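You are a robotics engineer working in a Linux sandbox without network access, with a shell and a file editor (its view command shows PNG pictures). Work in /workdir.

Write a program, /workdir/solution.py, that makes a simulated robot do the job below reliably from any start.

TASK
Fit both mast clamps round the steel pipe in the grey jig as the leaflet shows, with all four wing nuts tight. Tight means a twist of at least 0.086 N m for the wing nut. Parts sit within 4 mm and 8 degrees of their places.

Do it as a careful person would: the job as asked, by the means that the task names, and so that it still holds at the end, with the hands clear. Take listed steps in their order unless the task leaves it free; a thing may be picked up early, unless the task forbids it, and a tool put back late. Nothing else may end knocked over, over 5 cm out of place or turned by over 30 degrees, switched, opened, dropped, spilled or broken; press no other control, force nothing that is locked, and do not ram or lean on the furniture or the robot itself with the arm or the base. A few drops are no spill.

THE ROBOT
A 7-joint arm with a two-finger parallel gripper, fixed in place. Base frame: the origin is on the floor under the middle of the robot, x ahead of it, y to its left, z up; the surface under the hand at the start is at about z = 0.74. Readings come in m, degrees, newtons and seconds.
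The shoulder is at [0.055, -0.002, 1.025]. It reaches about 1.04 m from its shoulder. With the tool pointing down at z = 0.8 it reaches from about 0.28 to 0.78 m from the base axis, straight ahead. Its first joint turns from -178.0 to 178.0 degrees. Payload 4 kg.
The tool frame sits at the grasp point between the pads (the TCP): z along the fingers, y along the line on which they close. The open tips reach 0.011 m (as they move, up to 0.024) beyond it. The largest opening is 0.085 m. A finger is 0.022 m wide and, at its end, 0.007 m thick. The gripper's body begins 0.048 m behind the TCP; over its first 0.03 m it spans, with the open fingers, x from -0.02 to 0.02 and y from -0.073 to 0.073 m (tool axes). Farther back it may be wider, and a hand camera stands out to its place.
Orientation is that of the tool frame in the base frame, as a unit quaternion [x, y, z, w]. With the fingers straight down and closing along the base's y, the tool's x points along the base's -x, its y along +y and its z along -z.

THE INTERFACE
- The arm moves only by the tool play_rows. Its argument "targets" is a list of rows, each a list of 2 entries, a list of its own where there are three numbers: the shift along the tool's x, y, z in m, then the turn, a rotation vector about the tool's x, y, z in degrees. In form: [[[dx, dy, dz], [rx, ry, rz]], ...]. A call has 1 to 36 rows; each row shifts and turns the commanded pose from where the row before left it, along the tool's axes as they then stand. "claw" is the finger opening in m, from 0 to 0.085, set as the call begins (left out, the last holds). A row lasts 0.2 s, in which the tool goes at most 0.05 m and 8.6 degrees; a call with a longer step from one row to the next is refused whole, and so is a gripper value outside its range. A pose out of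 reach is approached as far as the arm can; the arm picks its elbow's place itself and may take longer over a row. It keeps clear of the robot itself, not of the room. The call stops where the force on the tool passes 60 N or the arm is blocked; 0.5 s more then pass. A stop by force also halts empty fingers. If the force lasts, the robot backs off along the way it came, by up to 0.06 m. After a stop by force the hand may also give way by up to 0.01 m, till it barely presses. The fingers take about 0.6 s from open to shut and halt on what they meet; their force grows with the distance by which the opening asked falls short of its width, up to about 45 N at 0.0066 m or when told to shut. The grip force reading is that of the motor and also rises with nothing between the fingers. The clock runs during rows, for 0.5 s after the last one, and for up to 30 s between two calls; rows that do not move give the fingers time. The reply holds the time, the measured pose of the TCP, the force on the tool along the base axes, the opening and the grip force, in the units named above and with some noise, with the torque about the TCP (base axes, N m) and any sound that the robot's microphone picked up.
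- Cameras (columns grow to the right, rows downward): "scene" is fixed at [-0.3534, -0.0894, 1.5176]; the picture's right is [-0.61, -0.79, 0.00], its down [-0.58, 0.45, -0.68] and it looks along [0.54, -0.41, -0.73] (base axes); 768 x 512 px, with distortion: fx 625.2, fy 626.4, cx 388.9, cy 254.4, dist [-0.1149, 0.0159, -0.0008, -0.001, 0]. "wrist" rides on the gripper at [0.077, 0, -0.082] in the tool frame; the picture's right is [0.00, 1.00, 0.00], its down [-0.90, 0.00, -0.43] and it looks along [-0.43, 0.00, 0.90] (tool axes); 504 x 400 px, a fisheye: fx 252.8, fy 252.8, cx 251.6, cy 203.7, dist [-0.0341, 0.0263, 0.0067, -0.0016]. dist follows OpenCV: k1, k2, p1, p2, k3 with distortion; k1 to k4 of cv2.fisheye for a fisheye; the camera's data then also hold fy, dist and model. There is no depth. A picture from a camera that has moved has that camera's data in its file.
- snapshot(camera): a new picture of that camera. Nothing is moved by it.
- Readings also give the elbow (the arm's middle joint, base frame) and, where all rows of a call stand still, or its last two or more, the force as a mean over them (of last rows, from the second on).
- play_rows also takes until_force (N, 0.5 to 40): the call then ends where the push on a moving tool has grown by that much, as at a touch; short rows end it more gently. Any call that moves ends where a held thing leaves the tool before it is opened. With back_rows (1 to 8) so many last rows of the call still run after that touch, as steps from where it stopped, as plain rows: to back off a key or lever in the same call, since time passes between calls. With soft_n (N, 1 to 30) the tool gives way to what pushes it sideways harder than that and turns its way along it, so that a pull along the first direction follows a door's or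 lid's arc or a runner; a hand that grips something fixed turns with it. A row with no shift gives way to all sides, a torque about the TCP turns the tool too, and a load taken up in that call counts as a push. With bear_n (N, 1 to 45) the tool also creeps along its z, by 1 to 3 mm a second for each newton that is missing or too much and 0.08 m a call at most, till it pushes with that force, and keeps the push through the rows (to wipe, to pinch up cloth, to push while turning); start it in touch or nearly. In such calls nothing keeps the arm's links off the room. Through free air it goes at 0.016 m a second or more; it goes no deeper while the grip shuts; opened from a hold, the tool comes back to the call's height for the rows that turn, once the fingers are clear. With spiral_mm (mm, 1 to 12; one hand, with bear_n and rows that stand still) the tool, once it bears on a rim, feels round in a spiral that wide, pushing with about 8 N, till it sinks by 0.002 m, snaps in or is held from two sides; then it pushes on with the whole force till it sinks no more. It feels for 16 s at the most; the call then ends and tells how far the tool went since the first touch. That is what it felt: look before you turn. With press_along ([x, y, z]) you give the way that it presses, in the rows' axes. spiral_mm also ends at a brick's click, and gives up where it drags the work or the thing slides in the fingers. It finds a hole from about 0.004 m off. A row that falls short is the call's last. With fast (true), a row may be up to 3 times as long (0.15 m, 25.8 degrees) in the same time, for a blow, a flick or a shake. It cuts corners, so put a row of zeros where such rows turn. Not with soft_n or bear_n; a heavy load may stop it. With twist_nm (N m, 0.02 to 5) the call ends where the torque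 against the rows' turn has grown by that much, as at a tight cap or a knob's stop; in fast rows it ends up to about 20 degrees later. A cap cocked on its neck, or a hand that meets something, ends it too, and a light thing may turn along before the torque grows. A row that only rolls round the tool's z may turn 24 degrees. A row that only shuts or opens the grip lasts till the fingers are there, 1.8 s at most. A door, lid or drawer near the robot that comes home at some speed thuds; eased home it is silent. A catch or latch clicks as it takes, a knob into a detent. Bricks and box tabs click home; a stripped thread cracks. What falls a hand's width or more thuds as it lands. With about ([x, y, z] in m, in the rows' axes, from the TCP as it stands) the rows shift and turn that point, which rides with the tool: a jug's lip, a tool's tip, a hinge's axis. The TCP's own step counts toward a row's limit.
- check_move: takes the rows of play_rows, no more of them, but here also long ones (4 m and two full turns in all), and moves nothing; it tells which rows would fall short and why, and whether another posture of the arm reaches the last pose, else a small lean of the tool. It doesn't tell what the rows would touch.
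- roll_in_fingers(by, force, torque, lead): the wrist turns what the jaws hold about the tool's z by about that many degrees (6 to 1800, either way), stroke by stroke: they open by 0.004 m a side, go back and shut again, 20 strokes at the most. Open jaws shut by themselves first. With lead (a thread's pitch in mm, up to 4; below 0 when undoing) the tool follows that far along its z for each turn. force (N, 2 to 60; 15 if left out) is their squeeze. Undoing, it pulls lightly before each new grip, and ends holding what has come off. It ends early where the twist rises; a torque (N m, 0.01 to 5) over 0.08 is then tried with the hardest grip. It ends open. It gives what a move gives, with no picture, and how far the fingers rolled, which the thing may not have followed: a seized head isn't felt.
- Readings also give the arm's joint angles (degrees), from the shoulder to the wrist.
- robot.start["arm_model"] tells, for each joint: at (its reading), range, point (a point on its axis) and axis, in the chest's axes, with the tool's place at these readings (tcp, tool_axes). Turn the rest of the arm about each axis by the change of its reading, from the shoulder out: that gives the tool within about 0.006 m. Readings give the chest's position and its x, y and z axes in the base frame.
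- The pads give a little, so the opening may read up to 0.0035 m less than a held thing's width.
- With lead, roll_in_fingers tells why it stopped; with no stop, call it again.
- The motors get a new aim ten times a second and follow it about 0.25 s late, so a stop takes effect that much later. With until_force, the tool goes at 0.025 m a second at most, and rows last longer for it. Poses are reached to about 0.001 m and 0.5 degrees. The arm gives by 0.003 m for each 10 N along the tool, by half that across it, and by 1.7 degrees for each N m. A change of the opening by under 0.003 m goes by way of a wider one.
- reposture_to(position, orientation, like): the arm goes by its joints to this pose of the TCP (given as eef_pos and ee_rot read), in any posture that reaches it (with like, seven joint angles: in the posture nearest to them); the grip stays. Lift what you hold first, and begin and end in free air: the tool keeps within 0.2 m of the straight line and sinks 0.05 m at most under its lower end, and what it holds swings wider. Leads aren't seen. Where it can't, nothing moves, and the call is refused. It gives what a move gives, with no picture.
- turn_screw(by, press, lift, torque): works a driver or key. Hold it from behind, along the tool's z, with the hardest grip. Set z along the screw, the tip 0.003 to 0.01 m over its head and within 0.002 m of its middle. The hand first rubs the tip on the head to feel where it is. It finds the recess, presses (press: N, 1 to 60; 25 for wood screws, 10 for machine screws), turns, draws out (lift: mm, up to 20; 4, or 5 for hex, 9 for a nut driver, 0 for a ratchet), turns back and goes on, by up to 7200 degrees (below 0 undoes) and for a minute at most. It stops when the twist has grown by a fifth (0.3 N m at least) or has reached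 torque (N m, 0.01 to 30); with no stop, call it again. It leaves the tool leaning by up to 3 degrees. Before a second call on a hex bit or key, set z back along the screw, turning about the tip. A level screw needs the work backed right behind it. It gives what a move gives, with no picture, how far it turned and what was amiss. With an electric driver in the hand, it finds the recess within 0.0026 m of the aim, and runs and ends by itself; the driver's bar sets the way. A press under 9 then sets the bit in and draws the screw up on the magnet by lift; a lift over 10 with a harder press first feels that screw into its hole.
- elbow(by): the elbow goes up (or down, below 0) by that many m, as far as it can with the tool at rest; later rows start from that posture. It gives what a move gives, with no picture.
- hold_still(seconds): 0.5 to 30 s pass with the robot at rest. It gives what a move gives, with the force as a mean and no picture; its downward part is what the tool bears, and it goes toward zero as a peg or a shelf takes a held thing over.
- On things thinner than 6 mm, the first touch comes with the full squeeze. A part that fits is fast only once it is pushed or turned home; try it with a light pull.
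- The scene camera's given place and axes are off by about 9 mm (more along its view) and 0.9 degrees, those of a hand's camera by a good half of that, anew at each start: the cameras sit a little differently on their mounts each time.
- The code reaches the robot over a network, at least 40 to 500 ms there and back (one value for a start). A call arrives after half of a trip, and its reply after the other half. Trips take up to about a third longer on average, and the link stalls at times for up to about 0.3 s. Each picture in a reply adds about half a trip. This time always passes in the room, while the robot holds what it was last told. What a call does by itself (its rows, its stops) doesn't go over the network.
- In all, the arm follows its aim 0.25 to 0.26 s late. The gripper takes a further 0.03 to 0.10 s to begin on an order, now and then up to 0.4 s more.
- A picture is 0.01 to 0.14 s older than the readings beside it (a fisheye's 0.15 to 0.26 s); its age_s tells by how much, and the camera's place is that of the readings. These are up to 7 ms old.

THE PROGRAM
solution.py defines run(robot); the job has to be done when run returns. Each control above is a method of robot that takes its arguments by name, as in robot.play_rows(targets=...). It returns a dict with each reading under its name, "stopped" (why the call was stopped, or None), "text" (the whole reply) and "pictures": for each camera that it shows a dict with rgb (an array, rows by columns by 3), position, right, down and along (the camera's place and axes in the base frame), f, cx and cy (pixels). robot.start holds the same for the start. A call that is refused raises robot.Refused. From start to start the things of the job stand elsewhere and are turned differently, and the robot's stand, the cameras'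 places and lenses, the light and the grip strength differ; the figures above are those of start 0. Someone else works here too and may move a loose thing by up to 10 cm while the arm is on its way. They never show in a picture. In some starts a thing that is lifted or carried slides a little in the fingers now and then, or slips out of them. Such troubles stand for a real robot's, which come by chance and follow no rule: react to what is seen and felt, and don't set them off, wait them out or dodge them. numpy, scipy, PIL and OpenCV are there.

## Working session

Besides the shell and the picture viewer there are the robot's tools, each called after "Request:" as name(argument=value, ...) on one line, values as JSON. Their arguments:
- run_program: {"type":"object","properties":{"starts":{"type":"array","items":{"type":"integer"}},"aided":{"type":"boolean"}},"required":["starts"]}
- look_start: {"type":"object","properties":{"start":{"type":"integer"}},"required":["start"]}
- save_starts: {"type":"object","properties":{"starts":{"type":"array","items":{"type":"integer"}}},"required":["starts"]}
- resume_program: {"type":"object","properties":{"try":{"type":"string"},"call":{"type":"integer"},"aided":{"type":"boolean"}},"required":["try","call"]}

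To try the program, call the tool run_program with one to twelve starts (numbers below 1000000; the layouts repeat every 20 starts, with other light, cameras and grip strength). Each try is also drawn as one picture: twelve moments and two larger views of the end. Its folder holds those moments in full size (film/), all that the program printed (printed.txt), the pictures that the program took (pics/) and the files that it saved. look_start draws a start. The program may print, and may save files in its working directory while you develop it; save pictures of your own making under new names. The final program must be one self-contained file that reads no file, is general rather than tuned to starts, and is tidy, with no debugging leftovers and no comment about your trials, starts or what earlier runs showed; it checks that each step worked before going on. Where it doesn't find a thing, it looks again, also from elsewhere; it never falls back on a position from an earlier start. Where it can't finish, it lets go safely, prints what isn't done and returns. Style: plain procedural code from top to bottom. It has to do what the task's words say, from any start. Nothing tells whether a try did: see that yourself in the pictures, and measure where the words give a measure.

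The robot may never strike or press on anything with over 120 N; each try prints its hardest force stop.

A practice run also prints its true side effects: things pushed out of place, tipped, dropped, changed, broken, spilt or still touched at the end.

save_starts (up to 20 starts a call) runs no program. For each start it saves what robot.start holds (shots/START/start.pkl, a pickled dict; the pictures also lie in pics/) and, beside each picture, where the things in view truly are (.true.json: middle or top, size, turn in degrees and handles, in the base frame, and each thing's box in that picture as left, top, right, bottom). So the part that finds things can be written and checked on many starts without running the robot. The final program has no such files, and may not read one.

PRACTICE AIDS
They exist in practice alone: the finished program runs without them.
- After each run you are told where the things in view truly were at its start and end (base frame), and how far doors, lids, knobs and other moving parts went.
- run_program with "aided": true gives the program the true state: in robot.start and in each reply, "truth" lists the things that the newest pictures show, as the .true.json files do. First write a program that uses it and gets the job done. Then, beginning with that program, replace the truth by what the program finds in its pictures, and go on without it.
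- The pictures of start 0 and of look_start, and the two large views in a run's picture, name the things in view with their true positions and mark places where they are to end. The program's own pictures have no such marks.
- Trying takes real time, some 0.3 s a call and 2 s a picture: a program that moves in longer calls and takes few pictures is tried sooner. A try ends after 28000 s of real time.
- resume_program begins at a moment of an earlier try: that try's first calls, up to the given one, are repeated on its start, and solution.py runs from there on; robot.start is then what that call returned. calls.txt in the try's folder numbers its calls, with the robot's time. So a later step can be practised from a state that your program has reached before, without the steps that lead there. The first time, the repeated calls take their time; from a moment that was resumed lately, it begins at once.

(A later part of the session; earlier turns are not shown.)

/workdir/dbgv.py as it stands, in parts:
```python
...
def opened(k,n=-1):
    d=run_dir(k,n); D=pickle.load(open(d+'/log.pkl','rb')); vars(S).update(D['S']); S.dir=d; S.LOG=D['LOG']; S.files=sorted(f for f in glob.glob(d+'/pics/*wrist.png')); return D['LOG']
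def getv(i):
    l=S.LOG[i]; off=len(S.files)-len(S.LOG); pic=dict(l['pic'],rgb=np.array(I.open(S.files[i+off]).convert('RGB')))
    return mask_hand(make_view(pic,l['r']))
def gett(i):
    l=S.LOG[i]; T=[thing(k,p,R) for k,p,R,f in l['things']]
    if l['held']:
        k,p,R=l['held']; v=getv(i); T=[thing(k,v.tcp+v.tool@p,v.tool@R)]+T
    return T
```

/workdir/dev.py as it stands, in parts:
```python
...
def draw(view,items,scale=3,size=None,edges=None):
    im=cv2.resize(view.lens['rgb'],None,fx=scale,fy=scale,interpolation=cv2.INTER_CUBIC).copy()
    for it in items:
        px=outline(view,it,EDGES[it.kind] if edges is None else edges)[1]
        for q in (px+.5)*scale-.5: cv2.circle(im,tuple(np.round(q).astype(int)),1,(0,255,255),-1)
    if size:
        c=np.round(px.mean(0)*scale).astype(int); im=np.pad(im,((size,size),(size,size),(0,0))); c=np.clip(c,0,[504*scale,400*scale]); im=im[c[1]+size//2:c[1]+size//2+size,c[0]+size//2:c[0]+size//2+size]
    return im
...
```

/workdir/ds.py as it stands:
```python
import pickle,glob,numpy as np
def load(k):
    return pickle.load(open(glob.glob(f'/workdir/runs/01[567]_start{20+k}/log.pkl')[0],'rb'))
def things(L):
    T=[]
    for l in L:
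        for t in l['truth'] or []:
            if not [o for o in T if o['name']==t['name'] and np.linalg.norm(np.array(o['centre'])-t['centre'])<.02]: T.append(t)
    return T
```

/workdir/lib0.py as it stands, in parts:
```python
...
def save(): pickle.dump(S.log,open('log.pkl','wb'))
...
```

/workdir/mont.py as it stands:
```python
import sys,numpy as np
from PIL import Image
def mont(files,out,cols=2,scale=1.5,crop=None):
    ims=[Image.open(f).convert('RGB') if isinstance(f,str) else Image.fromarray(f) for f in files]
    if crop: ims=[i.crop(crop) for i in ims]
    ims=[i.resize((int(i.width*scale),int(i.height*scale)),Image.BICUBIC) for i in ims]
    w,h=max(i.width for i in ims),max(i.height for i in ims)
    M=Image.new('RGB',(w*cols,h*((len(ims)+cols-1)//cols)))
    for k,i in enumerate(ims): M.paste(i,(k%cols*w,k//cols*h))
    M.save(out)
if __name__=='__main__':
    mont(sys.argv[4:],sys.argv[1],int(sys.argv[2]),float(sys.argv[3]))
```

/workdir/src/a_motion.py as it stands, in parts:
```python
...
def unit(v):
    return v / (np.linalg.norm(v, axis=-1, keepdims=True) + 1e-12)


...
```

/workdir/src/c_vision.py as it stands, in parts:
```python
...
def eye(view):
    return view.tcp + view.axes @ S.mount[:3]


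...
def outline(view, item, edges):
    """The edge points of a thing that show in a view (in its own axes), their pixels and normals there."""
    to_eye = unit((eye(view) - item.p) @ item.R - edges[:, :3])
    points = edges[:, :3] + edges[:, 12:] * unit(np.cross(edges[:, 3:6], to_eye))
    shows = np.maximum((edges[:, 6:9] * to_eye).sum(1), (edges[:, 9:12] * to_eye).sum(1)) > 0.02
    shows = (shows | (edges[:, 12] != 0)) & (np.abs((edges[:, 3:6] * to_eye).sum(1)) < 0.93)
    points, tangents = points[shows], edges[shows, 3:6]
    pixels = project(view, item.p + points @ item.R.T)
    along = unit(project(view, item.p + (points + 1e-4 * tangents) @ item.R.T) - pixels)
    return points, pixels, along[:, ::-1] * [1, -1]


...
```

```bash
cd /workdir && cat src/g_hand.py src/h_job.py src/dbg.py build.py
```

```text
# ---------------------------------------------------------------- taking and putting

def nudge(shift, step=0.04, **options):
    """Goes by a shift from the commanded pose."""
    return move(S.p + shift, step=step, **options)


def feel(shift, force, step=0.004):
    """Goes slowly by a shift, till something pushes back. Tells whether it did."""
    start, axes = S.p, S.R
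    stopped = nudge(shift, step, until_force=force)
    if stopped and "as much as was asked" not in stopped:
        raise Setback("a move was stopped: " + stopped)
    if stopped:
        S.p, S.R = start + unit(shift) * ((S.p - start) @ unit(shift)), axes
    return bool(stopped)


def carried(item):
    """The pose of a held part, as the hand stands now."""
    p, R = measured()
    return thing(item.kind, p + R @ item.in_hand.p, R @ item.in_hand.R)


def hand_for(item, goal):
    """The pose of the tool that brings a held part to a goal."""
    R = goal.R @ item.in_hand.R.T
    return goal.p - R @ item.in_hand.p, R


def check_hold(item, view):
    """Makes sure that a part is still in the hand, and notes how it has slid there."""
    before = carried(item)
    before.score = agreement([view], before)[0]
    x, y, z = view.tool.T
    pads = view.tcp + (finger_tip(view.opening) - 0.005) * z
    none = np.zeros(3)
    freedom = [np.r_[0.002 * x, none], np.r_[0.002 * z, none], np.r_[0.0003 * y, none],
               np.r_[np.radians(4) * np.cross(y, before.p - pads), 4 * y]]
    if item.kind == "nut":
        freedom.append(np.r_[none, 4 * before.R[:, 2]])
    steps = np.arange(-0.008, 0.0081, 0.001)
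    shifts = np.array([a * x + b * z for a, b in product(steps, steps)])
    trials = []
    for pitch in range(-24, 25, 4):
        trial = thing(item.kind, pads + spin(pitch * y) @ (before.p - pads), spin(pitch * y) @ before.R)
        scores = agreement([view], trial, shifts, 2.0) - 3 * np.linalg.norm(shifts, axis=1) - 0.001 * abs(pitch)
        trial.p, trial.score = trial.p + shifts[scores.argmax()], scores.max()
        trials.append(trial)
    trials = sorted(trials, key=lambda t: -t.score)[:2] + [thing(item.kind, before.p, before.R)]
    best = max((fit_edges([view], trial, np.array(freedom), (3, 2, 1.5, 1.5)) for trial in trials), key=lambda t: t.score)
    log("hold", item.kind, view.opening, round(before.score, 2), round(best.score, 2), ((best.p - before.p) @ view.tool * 1e3).round(1),
        (turn_between(before.R, best.R) @ before.R.T @ view.tool).round(1), versus(before))
    if abs(view.opening - item.hold.width) > 0.004 or best.score < 0.25:
        raise Setback(f"the {item.kind} is not in the hand as it should be")
    if best.score > before.score + 0.15:
        item.in_hand = thing(item.kind, (best.p - view.tcp) @ view.tool, view.tool.T @ best.R)


def take(item, hold, views):
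    """Grips a part that these views show, and lifts it."""
    p, R = tool_pose(item, hold)
    travel(p - 0.045 * R[:, 2], R, claw=max(hold.opening, 0.05))
    view = look()
    score = item.score
    fit_edges(views + [view], item, loose(0.002, 0.001, 3, 1))
    log("before grip", item.kind, round(item.score, 2), round(agreement([view], item)[0], 2), versus(item))
    if agreement([view], item)[0] < 0.45 * score:
        raise Setback(f"the {item.kind} has moved")
    p, R = tool_pose(item, hold)
    must(rest(2, claw=hold.opening))
    settle(p - 0.022 * R[:, 2], R, 0.0012)
    if feel(0.021 * R[:, 2], 4):
        must(nudge(-0.03 * R[:, 2]))
        raise Setback(f"the fingers met something beside the {item.kind}")
    settle(p, R, 0.001)
    must(rest(3, claw=max(0, hold.width - 0.01)))
    item.hold, item.in_hand = hold, thing(item.kind, -hold.R.T @ hold.p, hold.R.T)
    S.held = item
    lifted = S.p + 0.035 * UP
    must(move(drawn_in(lifted, S.R), step=0.015))
    check_hold(item, look())


def release(item):
    """Opens the fingers and draws the hand back."""
    at = carried(item)
    must(rest(3, claw=item.hold.opening))
    item.p, item.R, S.held = at.p, at.R, None
    must(nudge(-0.03 * S.R[:, 2], 0.012))


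def hover(item, goal, height):
    """Carries a held part to a height over a goal. Returns a view from there."""
    p, R = hand_for(item, goal)
    travel(drawn_in(p + height * UP, R), R)
    view = look()
    check_hold(item, view)
    return view


def lower(item, goal, height, force):
    """Lowers a held part onto a goal from a height, till it touches. Returns how far above the goal that is."""
    p, R = hand_for(item, goal)
    settle(p + height * UP, R)
    touched = feel(-(height + 0.003) * UP, force)
    short = measured()[0][2] - p[2]
    log("lowered", item.kind, touched, round(short * 1e3, 1), S.reply["ft_force"])
    return short


def put_down(item, pose):
    """Sets a held part down in a free place."""
    hover(item, pose, 0.04)
    if lower(item, pose, 0.01, 3) > 0.006:
        raise Setback(f"something is in the way of the {item.kind}")
    release(item)


# ---------------------------------------------------------------- the job

def fetch(kind, station):
    """Gets a loose part of a kind into the hand in a grip that it can be fitted with. Returns it and its goal."""
    for _ in range(4):
        if all(item.fitted for item in of_kind(kind)):
            search(kind)
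        item = min((item for item in of_kind(kind) if not item.fitted), key=lambda item: radius(item.p) - getattr(item, "handled", 0))
        views = locate(item)
        goals = [] if kind == "nut" else goals_for(kind, station)
        hold, pose, final = choose(item, goals)
        log("chosen", kind, hold.width, round(S.cost, 1), final, np.round(posture(*tool_pose(item, hold)), 2))
        item.handled = 1
        take(item, hold, views)
        if final:
            item.variant = next((index for index, goal in enumerate(goals) if goal is pose), None)
            return item
        put_down(item, pose)
    raise Setback(f"no good grip on the {kind}")


def fit_bolt(station):
    bolt = S.held or fetch("bolt", station)
    follow_jig([hover(bolt, goals_for("bolt", station)[bolt.variant], 0.085)])
    goal = goals_for("bolt", station)[bolt.variant]
    if lower(bolt, goal, 0.05, 6) > 0.003:
        raise Setback("the U-bolt does not go into the posts")
    release(bolt)
    bolt.p, bolt.R, bolt.fitted = goal.p, goal.R, True
    S.bolts[station] = bolt
    views = look_twice(bolt.p, 0.15)
    follow_jig(views)
    measure_legs(views, bolt, 0.02)


def fit_pipe():
    pipe = S.held or fetch("pipe", 0)
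    follow_jig([hover(pipe, goals_for("pipe", 0)[pipe.variant], 0.085)])
    goal = goals_for("pipe", 0)[pipe.variant]
    if lower(pipe, goal, 0.065, 8) > 0.003:
        raise Setback("the pipe does not go down between the legs")
    release(pipe)
    pipe.fitted = True
    views = look_twice(pipe.p, 0.2)
    follow_jig(views)
    fit_edges(views, pipe, loose(0.003, 0.002, 2, 1))
    log("pipe", ((pipe.p - S.jig.p) @ S.jig.R * 1e3).round(1), round(pipe.score, 2), versus(pipe))


def fit_saddle(station):
    bolt = S.bolts[station]
    if S.held is None:
        views = look_twice(bolt.p, 0.14)
        follow_jig(views)
        measure_legs(views, bolt, 0.02)
    saddle = S.held or fetch("saddle", station)
    follow_jig([hover(saddle, goals_for("saddle", station)[saddle.variant], 0.05)])
    goal = goals_for("saddle", station)[saddle.variant]
    goal.p[:2] = bolt.p[:2]
    if lower(saddle, goal, 0.016, 6) > 0.003:
        raise Setback("the saddle does not go over the legs")
    release(saddle)
    saddle.fitted = True
    S.saddles[station] = saddle


def upright_at(tip, twist):
    """Tool axes for working on a leg: straight down, or leaning as little as the reach allows."""
    for lean in range(12):
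        R = with_twist(tip, pointing_down(0, lean, azimuth(tip) + 180), twist)
        if reachable(tip + 0.035 * UP, R):
            break
    return with_twist(tip + 0.02 * UP, R, twist)


def leg_tip(station, side):
    bolt = S.bolts[station]
    return bolt.p + side * LEG_Y * np.sign(bolt.R[:, 1] @ S.jig.R[:, 1]) * bolt.R[:, 1]


def start_nut(station, side):
    """Sets a wing nut on a leg and turns it till a pull shows that the thread has taken."""
    bolt, saddle = S.bolts[station], S.saddles[station]
    if S.held is None:
        views = look_twice(bolt.p, 0.13)
        follow_jig(views)
        fit_edges(views, saddle, loose(0.001, 0.001, 1, 2))
        log("saddle", ((saddle.p - S.jig.p) @ S.jig.R * 1e3).round(1), (saddle.R[:, 2] @ S.jig.R).round(3), round(saddle.score, 2))
        measure_legs(views, bolt, 0.008)
    nut = S.held or fetch("nut", station)
    tip = leg_tip(station, side)
    R = upright_at(tip, 150)
    follow_jig([hover(nut, thing("nut", tip, R @ nut.in_hand.R), 0.03)])
    tip = leg_tip(station, side)
    for offset in (0 * X, 0.0012 * Y, -0.0012 * Y, 0.0012 * X, -0.0012 * X):
        foot = nut.in_hand.p
        p = tip + S.jig.R @ offset - R @ foot
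        settle(p + 0.004 * UP, R)
        free = mean_force()
        touched = feel(-0.008 * UP, 3, 0.001)
        log("touch", touched, ((carried(nut).p - tip) @ S.jig.R * 1e3).round(1), S.reply["ft_force"])
        must(nudge(-0.0008 * UP))
        stopped = roll(290, 0.001, foot, twist_nm=0.15)
        log("turned", stopped, ((carried(nut).p - tip) @ S.jig.R * 1e3).round(1), S.reply["ft_force"], S.reply["torque"])
        down = S.p
        must(nudge(0.003 * UP))
        pull = (free - mean_force())[2]
        log("pull", round(pull, 1), ((carried(nut).p - tip) @ S.jig.R * 1e3).round(1))
        if pull > 1.5:
            must(move(down + 0.001 * UP))
            at = carried(nut)
            must(rest(3, claw=0.048))
            nut.p, nut.R, nut.fitted, S.held = at.p, at.R, True, None
            S.nuts[station, side] = nut
            return nut
        must(nudge(0.004 * UP))
        must(roll(-290, 0, foot))
    raise Setback("the wing nut does not take the thread")


FORK, WIDE, SLACK = 0.019, 0.048, 36


def fork_pose(nut):
    """The pose in which the fingers, loosely round a nut, just meet its wings; from there it can be turned furthest."""
    R = upright_at(nut.p, 0)
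    behind = wrap(bearing(nut.R[:, 0]) - SLACK - bearing(R[:, 0]) - 45, 180) + 45
    R = R @ spin(-behind * UP)
    return nut.p + 0.007 * UP - finger_tip(FORK) * R[:, 2], R


def stroke(nut, degrees, torque, step=22.5):
    """Turns a nut by its wings, once. Tells whether the twist rose by this torque."""
    p, R = fork_pose(nut)
    back = wrap(turn_between(S.R, R)[2] - twist_now() + posture(p, R)[2]) + twist_now() - posture(p, R)[2]
    must(roll(back, claw=WIDE, before=2))
    settle(p, R, 0.001)
    degrees = min(degrees, posture(p, R)[2] + 150)
    stopped = roll(degrees, degrees / 360 * 0.00125, claw=FORK, before=3, twist_nm=torque, step=step)
    if stopped and "torque" not in stopped and "twist" not in stopped:
        raise Setback("a move was stopped: " + stopped)
    turned = (bearing(R[:, 0]) - bearing(measured()[1][:, 0]) + 30) % 360 - 30
    nut.R = spin(-turned * UP) @ nut.R
    nut.p = nut.p - turned / 360 * 0.00125 * UP
    log("stroke", round(turned), stopped, S.reply["torque"], S.reply["ft_force"], round((nut.p[2] - S.table) * 1e3, 1))
    return bool(stopped)


def reach_nut(nut):
    p, R = fork_pose(nut)
    travel(p - 0.03 * R[:, 2], R, claw=WIDE)
    settle(p - 0.018 * R[:, 2], R)
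    if feel(0.018 * R[:, 2], 4):
        raise Setback("the fingers met something beside the wing nut")


def leave_nut():
    must(roll(-12))
    must(rest(2, claw=WIDE))
    must(nudge(-0.03 * S.R[:, 2], 0.015))


def run_down(nut, gap):
    """Turns a nut down till it meets the saddle, or till it is a gap short of that."""
    for _ in range(20):
        if nut.p[2] < S.table + SADDLE_TOP + gap or stroke(nut, 180, 0.06):
            return
    raise Setback("the wing nut turns without end")


def tighten(nut):
    for _ in range(6):
        if stroke(nut, 180, 0.17, 8):
            return
    raise Setback("the wing nut does not get tight")


def fit_nut(station, side):
    nut = start_nut(station, side)
    run_down(nut, 0.0015 if side == 1 else -0.004)
    leave_nut()


def tighten_nut(station, side):
    nut = S.nuts[station, side]
    reach_nut(nut)
    tighten(nut)
    leave_nut()


def recover():
    """Gets the hand out into free air."""
    if S.held is not None and abs(S.reply["opening"] - S.held.hold.width) > 0.004:
        S.things, S.held = others(S.held), None
    move(drawn_in(S.p + 0.05 * UP, S.R), step=0.015)


def attempt(step, *arguments):
    for _ in range(TRIES):
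        try:
            log("##", step.__name__, arguments, S.reply["time_s"])
            step(*arguments)
            return True
        except Setback as setback:
            print(S.reply["time_s"], setback)
            log("SETBACK", setback)
            recover()
    return False


def run(robot):
    S.robot, S.reply, S.held, S.calibrated, S.table = robot, robot.start, None, False, 0.74
    S.bolts, S.saddles, S.nuts = {}, {}, {}
    S.p, S.R = measured()
    learn_arm(robot.start)
    view = make_view(robot.start["pictures"]["wrist"], robot.start)
    S.mount = np.r_[view.axes.T @ view.tool @ CAMERA, 0, 0, 0]
    scene = robot.start["pictures"]["scene"]
    along = np.array(scene["along"])
    S.middle = azimuth(scene["position"] + along * (S.table - scene["position"][2]) / along[2])
    raise_elbow()
    legs = list(product((1, -1), repeat=2))
    steps = [(survey,), (fit_bolt, 1), (fit_bolt, -1), (fit_pipe,), (fit_saddle, 1), (fit_saddle, -1)]
    steps += [(fit_nut, *leg) for leg in legs] + [(tighten_nut, *leg) for leg in legs + legs]
    for step in steps[:STOP]:
        if not attempt(*step):
            print("Not done:", step[0].__name__)
            break
    recover()
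    print("end", S.reply["time_s"])


import pickle as _pickle, traceback as _tb
_OUT = open('out.txt', 'w'); _ROWS = open('rows.txt', 'w')
LOG = []; TRUTH = [None]
def log(*a):
    with np.printoptions(precision=4, suppress=True, linewidth=200):
        s = ' '.join(map(str, a)).replace('np.float64', '') + '\n'
    _OUT.write('%.0f p%d ' % (S.reply['time_s'], len(LOG) - 1) + s); _OUT.flush(); _ROWS.write(s)
def note(*a):
    r = S.reply; p, R = measured()
    extra = ' | '.join(l for l in r['text'].split('\n') if l.split(':')[0] not in ('time_s','eef_pos','ee_rot','ft_force','torque','opening','finger_force','joint angles','elbow','chest position','chest axes',"joints allow a turn about the tool's z of"))
    with np.printoptions(precision=4, suppress=True, linewidth=200):
        _ROWS.write(' '.join(map(str, ('   ', r['time_s'], *a, r['eef_pos'], 'e', ((p - S.p) * 1e3).round(1), turn_between(S.R, R).round(1), 'F', r['ft_force'], r['torque'], 'op', r['opening'], 'q', np.round(r['joint angles']).astype(int), np.round(posture(p, R), 2), extra))) + '\n'); _ROWS.flush()
def keep(shot):
    TRUTH[0] = shot.get('truth')
    pic = dict(shot['pictures']['wrist']); pic.pop('rgb')
    LOG.append(dict(pic=pic, r={k: v for k, v in S.reply.items() if k != 'pictures'}, truth=shot.get('truth'), mount=S.mount.copy(), held=S.held and (S.held.kind, S.held.in_hand.p, S.held.in_hand.R),
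                    things=[(t.kind, t.p.copy(), t.R.copy(), t.fitted) for t in getattr(S, 'things', [])]))
def versus(item):
    name = {'nut': 'wing nut', 'saddle': 'pipe saddle', 'bolt': 'u-bolt', 'pipe': 'short steel pipe'}[item.kind]
    c = item.p + item.R @ {'nut': .0095 * UP, 'saddle': -.012 * UP, 'bolt': -.0385 * UP, 'pipe': 0 * UP}[item.kind]
    T = [t for t in TRUTH[0] or [] if t['name'] == name]
    if not T: return ''
    t = min(T, key=lambda t: np.linalg.norm(c - t['centre']))
    return 'vs %s tilt %s' % (((c - t['centre']) * 1e3).round(1), t['tilt'])
_run = run
def run(robot):
    try: _run(robot)
    except Exception:
        log(_tb.format_exc()); print(_tb.format_exc()[-400:])
    _pickle.dump(dict(LOG=LOG, S={k: v for k, v in vars(S).items() if k not in ('robot', 'reply')}), open('log.pkl', 'wb'))
import glob,sys,re
src=''.join(open(f).read() for f in sorted(glob.glob('/workdir/src/[a-z]_*.py')))
stop=sys.argv[1] if len(sys.argv)>1 else '99'
open('/workdir/solution.py','w').write(src+open('/workdir/src/dbg.py').read()+'\nSTOP=%s\nTRIES=%s\n'%(stop,sys.argv[2] if len(sys.argv)>2 else 2))
compile(open('/workdir/solution.py').read(),'s','exec')
```

View /workdir/start0/pics/000_scene.png

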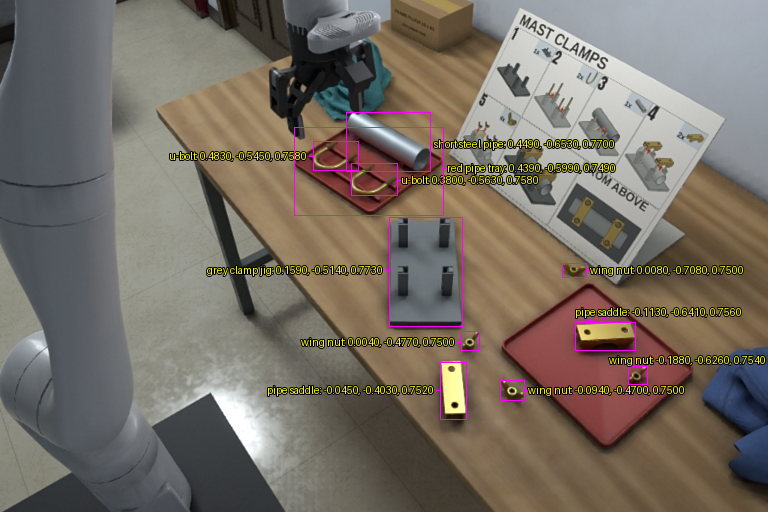

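```bash
cd /workdir && ls runs | tail -5; cat sh.sh; cat dbgv.py; W=190 ./sh.sh 20 | tail -50
```

```text
018_start22
018_start23
019_start20
020_start20
020_start22
#!/bin/bash
# sh.sh start [grep-pattern] : show out.txt of the latest run of a start
cut -c1-${W:-170} $(ls -d /workdir/runs/*_start$1 | tail -1)/out.txt | grep -v travel | grep -E "${2:-.}"
from dev import *
import PIL.Image as I
def run_dir(k,n=-1): return sorted(glob.glob(f'/workdir/runs/*_start{k}'))[n]
def opened(k,n=-1):
    d=run_dir(k,n); D=pickle.load(open(d+'/log.pkl','rb')); vars(S).update(D['S']); S.dir=d; S.LOG=D['LOG']; S.files=sorted(f for f in glob.glob(d+'/pics/*wrist.png')); return D['LOG']
def getv(i):
    l=S.LOG[i]; off=len(S.files)-len(S.LOG); pic=dict(l['pic'],rgb=np.array(I.open(S.files[i+off]).convert('RGB')))
    return mask_hand(make_view(pic,l['r']))
def gett(i):
    l=S.LOG[i]; T=[thing(k,p,R) for k,p,R,f in l['things']]
    if l['held']:
        k,p,R=l['held']; v=getv(i); T=[thing(k,v.tcp+v.tool@p,v.tool@R)]+T
    return T
0 p-1 ## survey () 0.0
67 p11 calibrated 8 [-0.0012 -0.0376 -0.1091 -0.0053 -0.0004 -0.0084] [ 0.1588 -0.5139  0.7402] 0.8038785026480562
67 p11 survey [('leaflet', [0.161, -0.84, 0.74], (0.86)), ('jig', [0.159, -0.514, 0.74], (0.8)), ('pipe', [0.449, -0.652, 0.77], (0.84)), ('saddle', [-0.111, -0.64, 0.769], (0.78)), ('saddle
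67 p11 ## fit_bolt (1,) 66.6
92 p13 located bolt [ 0.3875 -0.6013  0.7554] 0.84 [0.95 0.95] vs [ 0.7 -0.4 -0.8] tilt 90
92 p13 chosen bolt 0.065 5.4 False [  0.66  67.39 -18.38]
101 p14 before grip bolt 0.92 0.86 vs [ 0.7 -0.5 -1. ] tilt 90
114 p15 hold bolt 0.0648 0.7 0.81 [-1.5  0.2 -2.7] [-0.   3.5 -0. ] vs [ 0.4 -0.9 -0.4] tilt 90
122 p16 hold bolt 0.0648 0.79 0.85 [-1.5  0.2 -2.8] [0.  2.9 0. ] vs [-0.6  1.3 -0.6] tilt 88
128 p16 lowered bolt True -0.6 [0.0, -0.1, -0.7]
141 p18 located bolt [ 0.3741 -0.5224  0.7575] 0.76 [0.93 0.89] vs [-0.1  0.9 -0.2] tilt 90
141 p18 chosen bolt 0.065 2.2 True [  0.39 -42.77   6.79]
149 p19 before grip bolt 0.88 0.83 vs [-0.2  1.2  0.3] tilt 90
161 p20 hold bolt 0.0648 0.87 0.93 [ 3.8  0.4 -1.5] [-0.  -3.7  0. ] vs [-0.   1.3  0.2] tilt 90
169 p21 hold bolt 0.0648 0.66 0.8 [ 4.2  0.1 -0.6] [-0. -7. -0.] vs [ 1.7 -0.4  1. ] tilt 3
169 p21 jig [0.2951 0.0002 0.    ] -0.12 0.73
179 p21 lowered bolt True 1.6 [-0.6, 0.0, 0.4]
193 p23 jig [-0.2139  0.286   0.    ] 0.04 0.82
193 p23 legs [52.2 -1.1 87.7] [-0.    -0.009  1.   ] 0.74 vs [ 0.8  0.5 -0.6] tilt 2
193 p23 ## fit_bolt (-1,) 192.6
203 p25 located bolt [ 0.4899 -0.5832  0.7556] 0.84 [0.94 0.95] vs [ 0.1 -0.4 -0.8] tilt 90
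203 p25 chosen bolt 0.065 5.7 False [  0.7   77.45 -26.89]
212 p26 before grip bolt 0.92 0.87 vs [ 0.1 -0.4 -1.1] tilt 90
226 p27 hold bolt 0.0649 0.74 0.82 [-2.5  0.1 -2.4] [-0.   4.3  0. ] vs [ 0.1 -0.7 -0.9] tilt 90
235 p28 hold bolt 0.0649 0.8 0.85 [-0.2  0.3 -3. ] [-0.  3. -0.] vs [ 0.4  0.5 -0.9] tilt 88
244 p28 lowered bolt True 0.0 [1.1, -0.9, 0.1]
256 p30 located bolt [ 0.4746 -0.5043  0.7582] 0.81 [0.95 0.9 ] vs [ 0.4  0.8 -0.1] tilt 90
256 p30 chosen bolt 0.065 2.1 True [  0.47 -36.91  27.34]
264 p31 before grip bolt 0.9 0.87 vs [0.3 0.9 0.3] tilt 90
279 p32 hold bolt 0.0651 0.93 0.93 [ 3.1  0.1 -1. ] [-0.  -3.2  0. ] vs [-0.5  0.8  1. ] tilt 90
288 p33 hold bolt 0.0651 0.85 0.85 [0.6 0.1 0.9] [-0.  -1.6 -0. ] vs [-1.   0.3  0.6] tilt 0
288 p33 jig [-0.5182 -0.4545  0.    ] 0.12 0.67
296 p33 lowered bolt True 1.0 [-0.5, -0.1, 0.5]
310 p35 jig [ 0.4873 -0.0443  0.    ] -0.05 0.82
310 p35 legs [-52.2   0.4  87.7] [0.   0.01 1.  ] 0.74 vs [ 0.6  0.5 -0.6] tilt 0
310 p35 ## fit_pipe () 310.4
321 p37 located pipe [ 0.4484 -0.6534  0.7702] 0.7 [0.78 0.86] vs [-0.6 -0.4  0.2] tilt 8
321 p37 chosen pipe 0.048 0.3 True [ 0.69 55.85 64.07]
332 p38 before grip pipe 0.82 0.84 vs [-0.3 -0.5  0.6] tilt 8
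348 p39 hold pipe 0.0479 0.67 0.78 [ 0.4  0.4 -1.8] [-0.  -0.4 -0. ] vs [-0.6  0.5  1. ] tilt 7
355 p40 hold pipe 0.0479 0.53 0.76 [ 0.3 -0.1 -3. ] [0.  0.6 0. ] vs [-0.3  0.   0.2] tilt 8
355 p40 jig [ 1.3061 -0.524   0.    ] -0.19 0.5
364 p40 lowered pipe True 3.8 [0.0, 0.8, -1.6]
364 p40 SETBACK the pipe does not go down between the legs
366 p40 ## fit_pipe () 366.4
369 p41 hold pipe 0.0472 0.68 0.72 [ 1.1 -0.2  2.8] [0.  3.1 0. ] vs [0.3 0.2 3.9] tilt 8
369 p41 jig [-1.2917  0.59    0.    ] 0.09 0.51
379 p41 lowered pipe True 3.6 [-1.1, -0.4, -2.7]
379 p41 SETBACK the pipe does not go down between the legs
```

```bash
cd /workdir && grep -o "q \[.*" runs/020_start22/rows.txt | cut -c1-130 | uniq | head -50; echo; grep -o "q \[.*" runs/020_start20/rows.txt | cut -c1-70 | uniq | awk 'NR%3==0' | head -50
```

```text
q [ 36   4   5 119   0  22   0] [ 0.38 22.29 -0.7 ] 
q [ 36   4   5 119   0  22   1] [ 0.38 22.3  -1.06] mean force: [0.06, -0.14, -0.27]
q [ 19   4  16 120  -5  22   5] [ 0.38 21.84  0.65] 
q [ 20   4  16 120  -5  22   5] [ 0.38 21.99  0.81] mean force: [0.35, -0.13, 0.01]
q [  4   4  28 120  -8  23   8] [ 0.39 22.37  1.38] 
q [  4   4  28 120  -8  23   8] [ 0.39 22.35  1.24] mean force: [-0.39, 0.14, -0.19]
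q [-11   3  40 120  -8  22   8] [ 0.38 21.76 -1.05] 
q [-11   3  40 120  -8  22   8] [ 0.38 21.76 -0.99] mean force: [0.08, 0.21, 0.17]
q [  17   49   59   88  -44   68 -118] [   0.54   55.26 -153.02] 
q [  17   49   59   88  -44   68 -118] [   0.54   55.3  -153.02] mean force: [0.07, -0.08, -0.35]
q [-15  46  29  78 -36  84 -26] [  0.58  77.37 -40.04] 
q [-15  46  29  78 -36  84 -26] [  0.58  77.36 -40.13] mean force: [0.11, 0.07, 0.03]
q [-23  27 -18 134 -66 -13  -2] [  0.3   -6.72 -33.16] 
q [-23  27 -18 134 -66 -13  -2] [  0.3   -6.68 -32.83] mean force: [0.1, 0.3, 0.13]
q [ -60   54  -67  106 -123  -62  163] [ 0.45 39.7  33.91] 
q [ -60   54  -67  106 -123  -62  163] [ 0.45 39.74 33.79] mean force: [-0.11, 0.2, -0.38]
q [ -24   50  -53   95 -121  -87  144] [  0.5   64.33 -12.74] 
q [ -24   50  -53   95 -121  -87  144] [  0.5   64.3  -12.74] mean force: [0.26, 0.14, -0.04]
q [ -38   77  -96  100  -93 -118  175] [ 0.47 52.84 30.23] out of reach, approached as far as the arm can: row 8 (row 8: joint 6, 
q [ -38   76  -96   99  -94 -118  176] [ 0.48 54.82 31.44] out of reach, approached as far as the arm can: row 3 (row 3: joint 6, 
q [-104   59 -114  118  -95  -82  107] [ 0.38 21.68  1.29] 
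q [-104   58 -114  118  -95  -82  108] [ 0.38 21.67  1.48] mean force: [-0.03, 0.05, 0.28]
q [ -78   55 -111  118  -97  -76  108] [ 0.38 21.42 -0.4 ] 
q [ -79   55 -111  118  -97  -76  108] [ 0.38 21.41 -0.54] mean force: [0.4, -0.17, 0.15]
q [ -54   51 -108  118  -98  -72  109] [ 0.38 21.49 -1.37] 
q [ -54   51 -108  118  -98  -72  109] [ 0.38 21.45 -0.78] mean force: [0.01, -0.32, 0.09]
q [ -28   48 -106  118 -100  -68  110] [ 0.38 21.71 -2.25] 
q [ -28   48 -106  118 -100  -68  110] [ 0.38 21.61 -1.62] mean force: [-0.3, -0.09, -0.02]
q [ -47   54  -62   86 -130  -70  -10] [   0.54   54.58 -152.59] 
q [ -47   54  -62   86 -130  -70  -10] [   0.54   54.56 -152.58] mean force: [-0.14, 0.17, 0.0]
q [ -62   74  -88   76 -131  -91   87] [  0.58  76.75 -40.17] 
q [ -62   74  -88   76 -131  -91   87] [  0.58  76.65 -40.27] mean force: [-0.42, -0.11, -0.22]
q [-56  51 -72 134 -80 -53  19] [  0.3   -6.59 -32.29] 
q [-56  51 -72 134 -80 -53  19] [  0.3   -6.59 -32.33] mean force: [0.11, -0.1, -0.03]
q [ -64   66  -83  106 -111  -77  154] [ 0.44 39.48 34.04] 
q [ -64   66  -83  106 -111  -77  154] [ 0.44 39.29 33.95] mean force: [0.05, -0.11, 0.04]
q [ -29   58  -68   94 -113  -98  138] [  0.5   64.43 -12.47] 
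q [ -29   58  -68   94 -113  -98  138] [  0.5   64.54 -12.4 ] mean force: [0.03, 0.24, 0.11]
q [ -38   77  -95  100  -93 -117  175] [ 0.47 52.62 30.51] out of reach, approached as far as the arm can: row 8 (row 8: joint 6, 
q [ -38   76  -96  100  -94 -118  176] [ 0.47 54.45 31.72] out of reach, approached as far as the arm can: row 3 (row 3: joint 6, 
q [ -38   74  -97   99  -96 -118  175] [ 0.48 56.12 31.96] out of reach, approached as far as the arm can: row 3 (row 3: joint 6, 

q [-111    4  -11  119    3   22   -3] [ 0.38 22.17 -0.67] 
q [-99   5 -26 118   7  22  -6] [ 0.39 22.21  0.4 ] mean force: [0.4, 
q [ -70   44   13   76  -11   62 -144] [   0.58   60.91 -151.96] 
q [-100   51  -18   65   -6   81  -51] [  0.62  82.92 -43.  ] mean for
q [-103   38  -33   93   24   56   13] [ 0.51 52.73 32.94] 
q [-68  43 -19  86  41  74 -17] [ 0.54 67.72 -8.43] mean force: [-0.11
q [-107   52  -56   73   42   76  124] [  0.59  65.82 152.12] 
q [-127   58  -52   75   19   67   94] [  0.58  68.59 125.51] mean for
q [-87  49 -36  89  46  35  60] [ 0.52 27.48 98.86] 
q [-66  62 -14  49  11  73 -24] [  0.67  72.34 -18.27] mean force: [0.
q [-66  64 -15  51  13  68 -26] [  0.66  66.91 -19.21] 
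q [-66  62 -15  50  13  71 -26] [  0.67  70.49 -19.37] 
q [-77  66 -48  54  45  75 138] [  0.65  66.55 160.01] mean force: [0.
q [-77  69 -46  56  46  70 137] [  0.65  61.32 160.01] stopped in row 
q [-75  67 -40  41  36  80 110] [  0.69  75.39 124.27] 
q [-92  69 -51  52  29  68 118] [  0.66  66.37 143.72] mean force: [-0
q [-27  51  24 124 -23 -34 -18] [  0.36 -43.46   6.47] mean force: [0.
q [-30  56  24 118 -21 -34 -19] [  0.39 -43.32   7.07] 
q [-29  51  26 118 -22 -30 -17] [  0.39 -39.82  11.63] mean force: [0.
q [-62  59  19  55   8  99  39] [  0.65 100.91  30.3 ] 
q [-62  59  19  55   8  99  39] [  0.65 101.17  30.31] 
q [-62  63  18  51   7 100  38] [  0.67 101.66  29.58] 
q [-92  26  -2 104  -1  40  98] [ 0.46 39.75 98.96] 
q [-58  65  -6  36   6  79  92] [ 0.7  79.37 94.52] mean force: [-0.4,
q [-49  70  19  30 -19  84 -22] [  0.71  83.55 -26.77] 
q [-48  71  19  32 -19  81 -22] [  0.71  80.31 -27.63] 
q [-48  72  19  34 -19  78 -22] [  0.71  77.5  -27.71] 
q [-48  70  19  32 -18  82 -22] [  0.71  81.71 -27.55] mean force: [-0
q [-55  68  -7  40   7  72 149] [  0.69  72.01 152.04] 
q [-54  68  -7  41   7  71 149] [  0.69  70.96 151.83] stopped in row 
q [-56  74  -3  16   3  90 123] [  0.73  90.22 123.52] 
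q [-60  50  -5  72   3  38 122] [  0.6   38.06 126.74] mean force: [0.
q [-12  55  32 109 -56 -17   4] [   0.44   37.53 -151.87] mean force: 
q [-16  60  30 103 -54 -17   2] [  0.47 -37.59  27.67] 
q [-16  60  31 103 -55 -16   3] [  0.47 -37.02  28.31] mean force: [0.
q [-55  42  60 109 -87  69 -60] [  0.44  35.82 -70.04] 
q [-57  46  57 111 -92  69 -55] [  0.43  33.81 -60.69] 
q [-60  48  56 114 -95  70 -49] [  0.42  34.   -51.05] 
q [-35  56  75  84 -60  73 -84] [   0.56   50.71 -125.5 ] 
q [-48  72  60  18 -56  99 -85] [  0.73  94.5  -93.4 ] mean force: [0.
q [-41  68  52  46 -48  66  86] [ 0.68 58.35 63.71] 
q [-42  71  51  45 -48  64  86] [ 0.68 57.1  63.76] 
q [-43  73  51  44 -48  63  85] [ 0.69 56.31 63.81] 
q [-42  72  50  44 -48  63  86] [ 0.69 55.89 64.33] mean force: [-0.18
q [-47  50  62  86 -46  72  78] [ 0.55 57.81 42.28] 
q [-47  52  61  87 -47  70  78] [ 0.55 55.27 41.14] 
q [-47  51  62  85 -45  72  77] [ 0.55 58.   41.28] 
q [-47  52  60  87 -46  69  78] [ 0.54 55.01 41.95] 
q [-48  52  59  88 -47  68  78] [ 0.54 53.28 41.87] 
```

```bash
cd /workdir && python -c "
import pickle
d=pickle.load(open('shots/0/start.pkl','rb'))
import pprint; pprint.pprint(d['arm_model'],width=200)"; cat dev.py | head -40
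```

```text
{'at': [-64.25, 22.57, 0.64, 81.31, -0.27, 76.07, -115.16],
 'axis': [[0.0, 0.0, 1.0], [0.9007, 0.4345, 0.0], [-0.1668, 0.3457, -0.9234], [0.9051, 0.4253, -0.0043], [-0.4119, 0.8791, 0.2399], [0.9056, 0.4242, 0.0004], [-0.0006, 0.0006, 1.0]],
 'point': [[0.06, 0.0, -0.1284], [0.0552, -0.0023, 0.0], [0.0845, -0.0778, 0.1943], [0.1254, -0.1479, 0.3885], [0.217, -0.3284, 0.3385], [0.2608, -0.4214, 0.313], [0.2611, -0.4214, 0.1456]],
 'range': [[-175.0, 175.0], [-126.0, 126.0], [-175.0, 175.0], [2.0, 145.0], [-175.0, 175.0], [-117.0, 117.0], [-175.0, 175.0]],
 'slides': [False, False, False, False, False, False, False],
 'tcp': [0.2611, -0.4215, 0.0035],
 'tool_axes': [[-1.0, 0.001, -0.0007], [0.001, 1.0, -0.0006], [0.0006, -0.0006, -1.0]]}
import glob,os
_src=''.join(open(f).read() for f in sorted(glob.glob('/workdir/src/[a-z]_*.py')))
exec(compile(_src,'solution_parts','exec'))
from ds import *
from mont import mont
np.set_printoptions(suppress=True,precision=2,linewidth=180)
def note(*a): pass
def keep(*a): pass
def log(*a): pass
def begin(L):
    pic,r=L[0]['pic'],L[0]['r']; S.calibrated=False
    v=make_view(pic,r); S.mount=np.r_[v.axes.T@v.tool@[.077,0,-.082],0,0,0]; learn_arm(pickle.load(open('/workdir/shots/0/start.pkl','rb')))
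def mv(l): return mask_hand(make_view(l['pic'],l['r']))
def draw(view,items,scale=3,size=None,edges=None):
    im=cv2.resize(view.lens['rgb'],None,fx=scale,fy=scale,interpolation=cv2.INTER_CUBIC).copy()
    for it in items:
        px=outline(view,it,EDGES[it.kind] if edges is None else edges)[1]
        for q in (px+.5)*scale-.5: cv2.circle(im,tuple(np.round(q).astype(int)),1,(0,255,255),-1)
    if size:
        c=np.round(px.mean(0)*scale).astype(int); im=np.pad(im,((size,size),(size,size),(0,0))); c=np.clip(c,0,[504*scale,400*scale]); im=im[c[1]+size//2:c[1]+size//2+size,c[0]+size//2:c[0]+size//2+size]
    return im
def true_thing(t):
    c=np.array(t['centre']); n=t['name']; y=t.get('yaw',0)
    if 'jig' in n: return thing('jig',[c[0],c[1],.74],spin(y*UP))
    if n=='wing nut': return thing('nut',c-.0095*UP,spin(y*UP))
    if n=='pipe saddle': return thing('saddle',c+.012*UP,spin((y+90)*UP))
    if n=='short steel pipe': return thing('pipe',c,spin(y*UP))
    if n=='u-bolt': z=-heading(y); return thing('bolt',c+.0385*z,np.column_stack([UP,np.cross(z,UP),z]))
    if 'tray' in n: return thing('pipe tray' if 'pipe' in n else 'tray',[c[0],c[1],.74],spin(y*UP))
```

```bash
cd /workdir && python - <<'E'
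import re
s=open('src/c_vision.py').read()
old=s[s.index('    to_eye = unit((eye(view) - item.p) @ item.R - edges[:, :3])'):s.index('    shows = np.maximum((edges[:, 6:9]')]
new='''    to_eye = (eye(view) - item.p) @ item.R - edges[:, :3]
    sideways, rod = np.cross(edges[:, 3:6], to_eye), edges[:, 12:]
    sine = np.clip(rod / (np.linalg.norm(sideways, axis=1, keepdims=True) + 1e-9), -1, 1)
    sideways, to_eye = unit(sideways), unit(to_eye)
    points = edges[:, :3] + rod * (np.sqrt(1 - sine ** 2) * sideways + sine * np.cross(sideways, edges[:, 3:6]))
'''
s=s.replace(old,new); open('src/c_vision.py','w').write(s)
E
cat > t19.py <<'E'
from dbgv import *
opened(20)
ims=[]
for i in (15,20,21,33,39,40):
    v=getv(i); T=gett(i)[:1]
    ims.append(draw(v,T,2)[100:800,100:900])
mont(ims,'pics/a.png',3) if False else None
import PIL.Image as I
I.fromarray(np.vstack([np.hstack(ims[:3]),np.hstack(ims[3:])])).resize((1800,1050)).save('pics/a.png')
E
python t19.py; cat mont.py
```

```text
import sys,numpy as np
from PIL import Image
def mont(files,out,cols=2,scale=1.5,crop=None):
    ims=[Image.open(f).convert('RGB') if isinstance(f,str) else Image.fromarray(f) for f in files]
    if crop: ims=[i.crop(crop) for i in ims]
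    ims=[i.resize((int(i.width*scale),int(i.height*scale)),Image.BICUBIC) for i in ims]
    w,h=max(i.width for i in ims),max(i.height for i in ims)
    M=Image.new('RGB',(w*cols,h*((len(ims)+cols-1)//cols)))
    for k,i in enumerate(ims): M.paste(i,(k%cols*w,k//cols*h))
    M.save(out)
if __name__=='__main__':
    mont(sys.argv[4:],sys.argv[1],int(sys.argv[2]),float(sys.argv[3]))
```

View /workdir/pics/a.png

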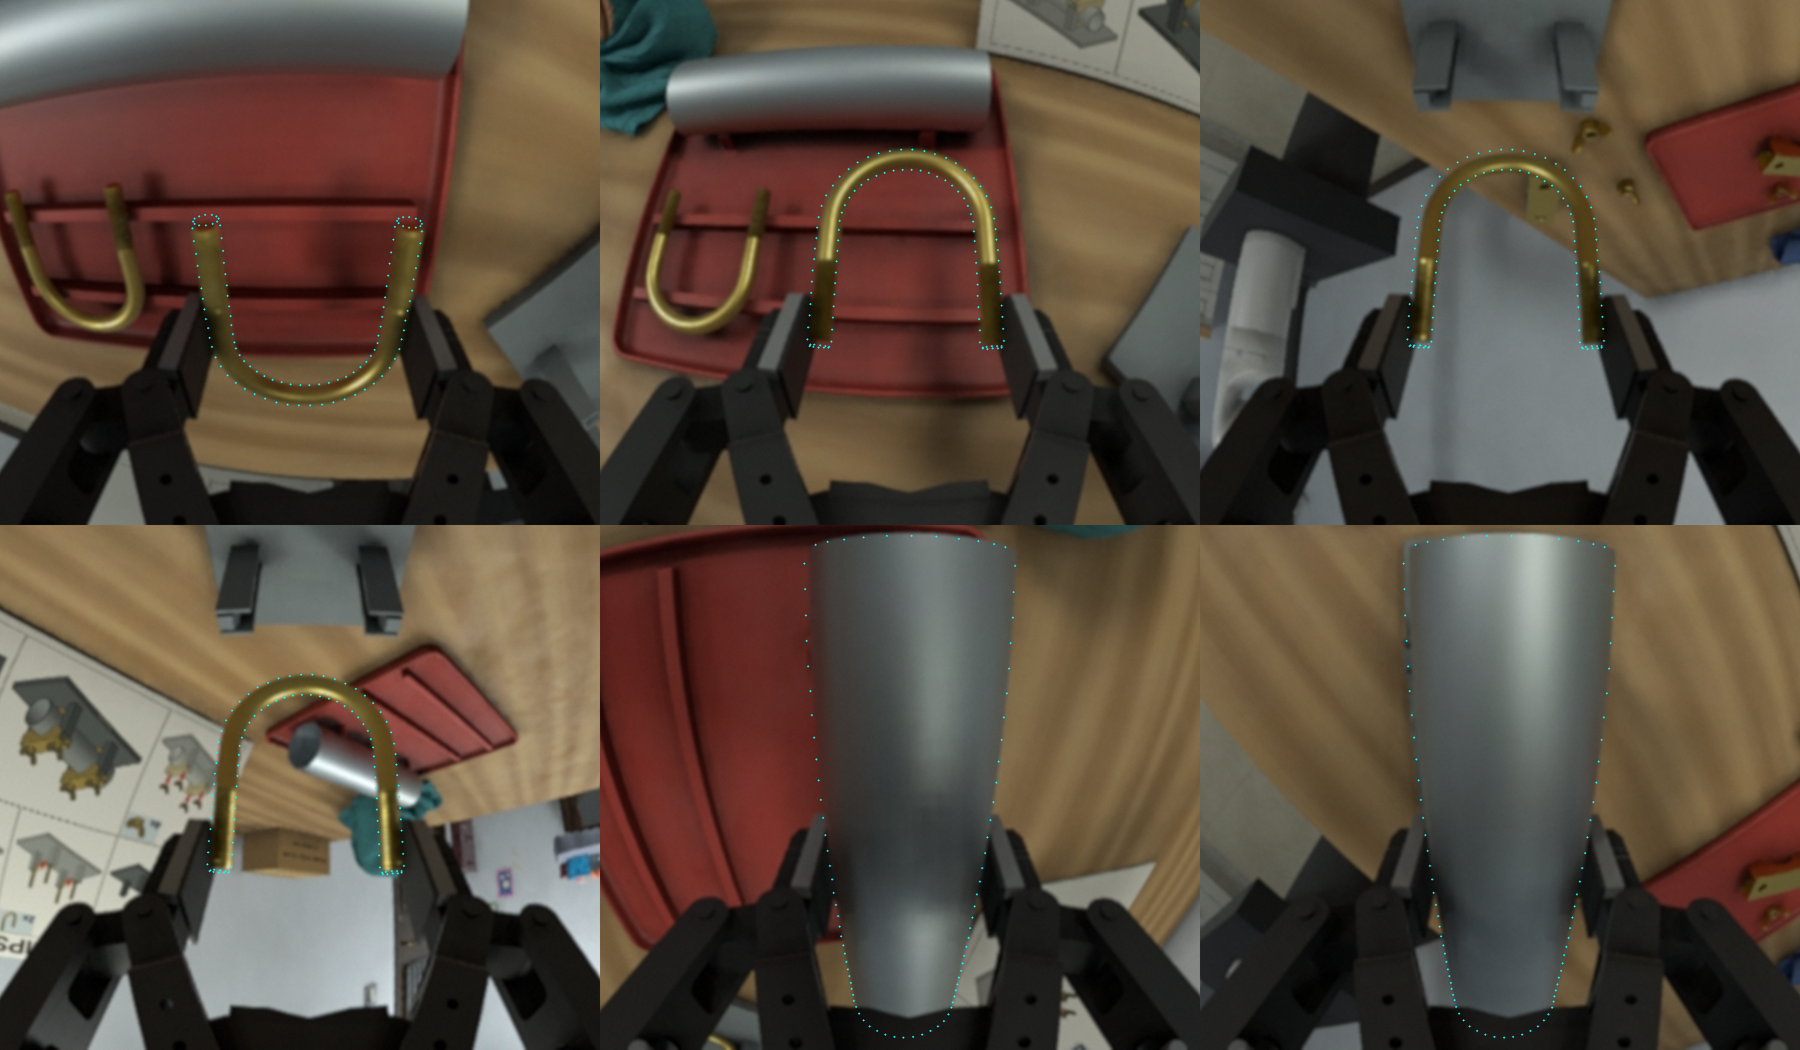

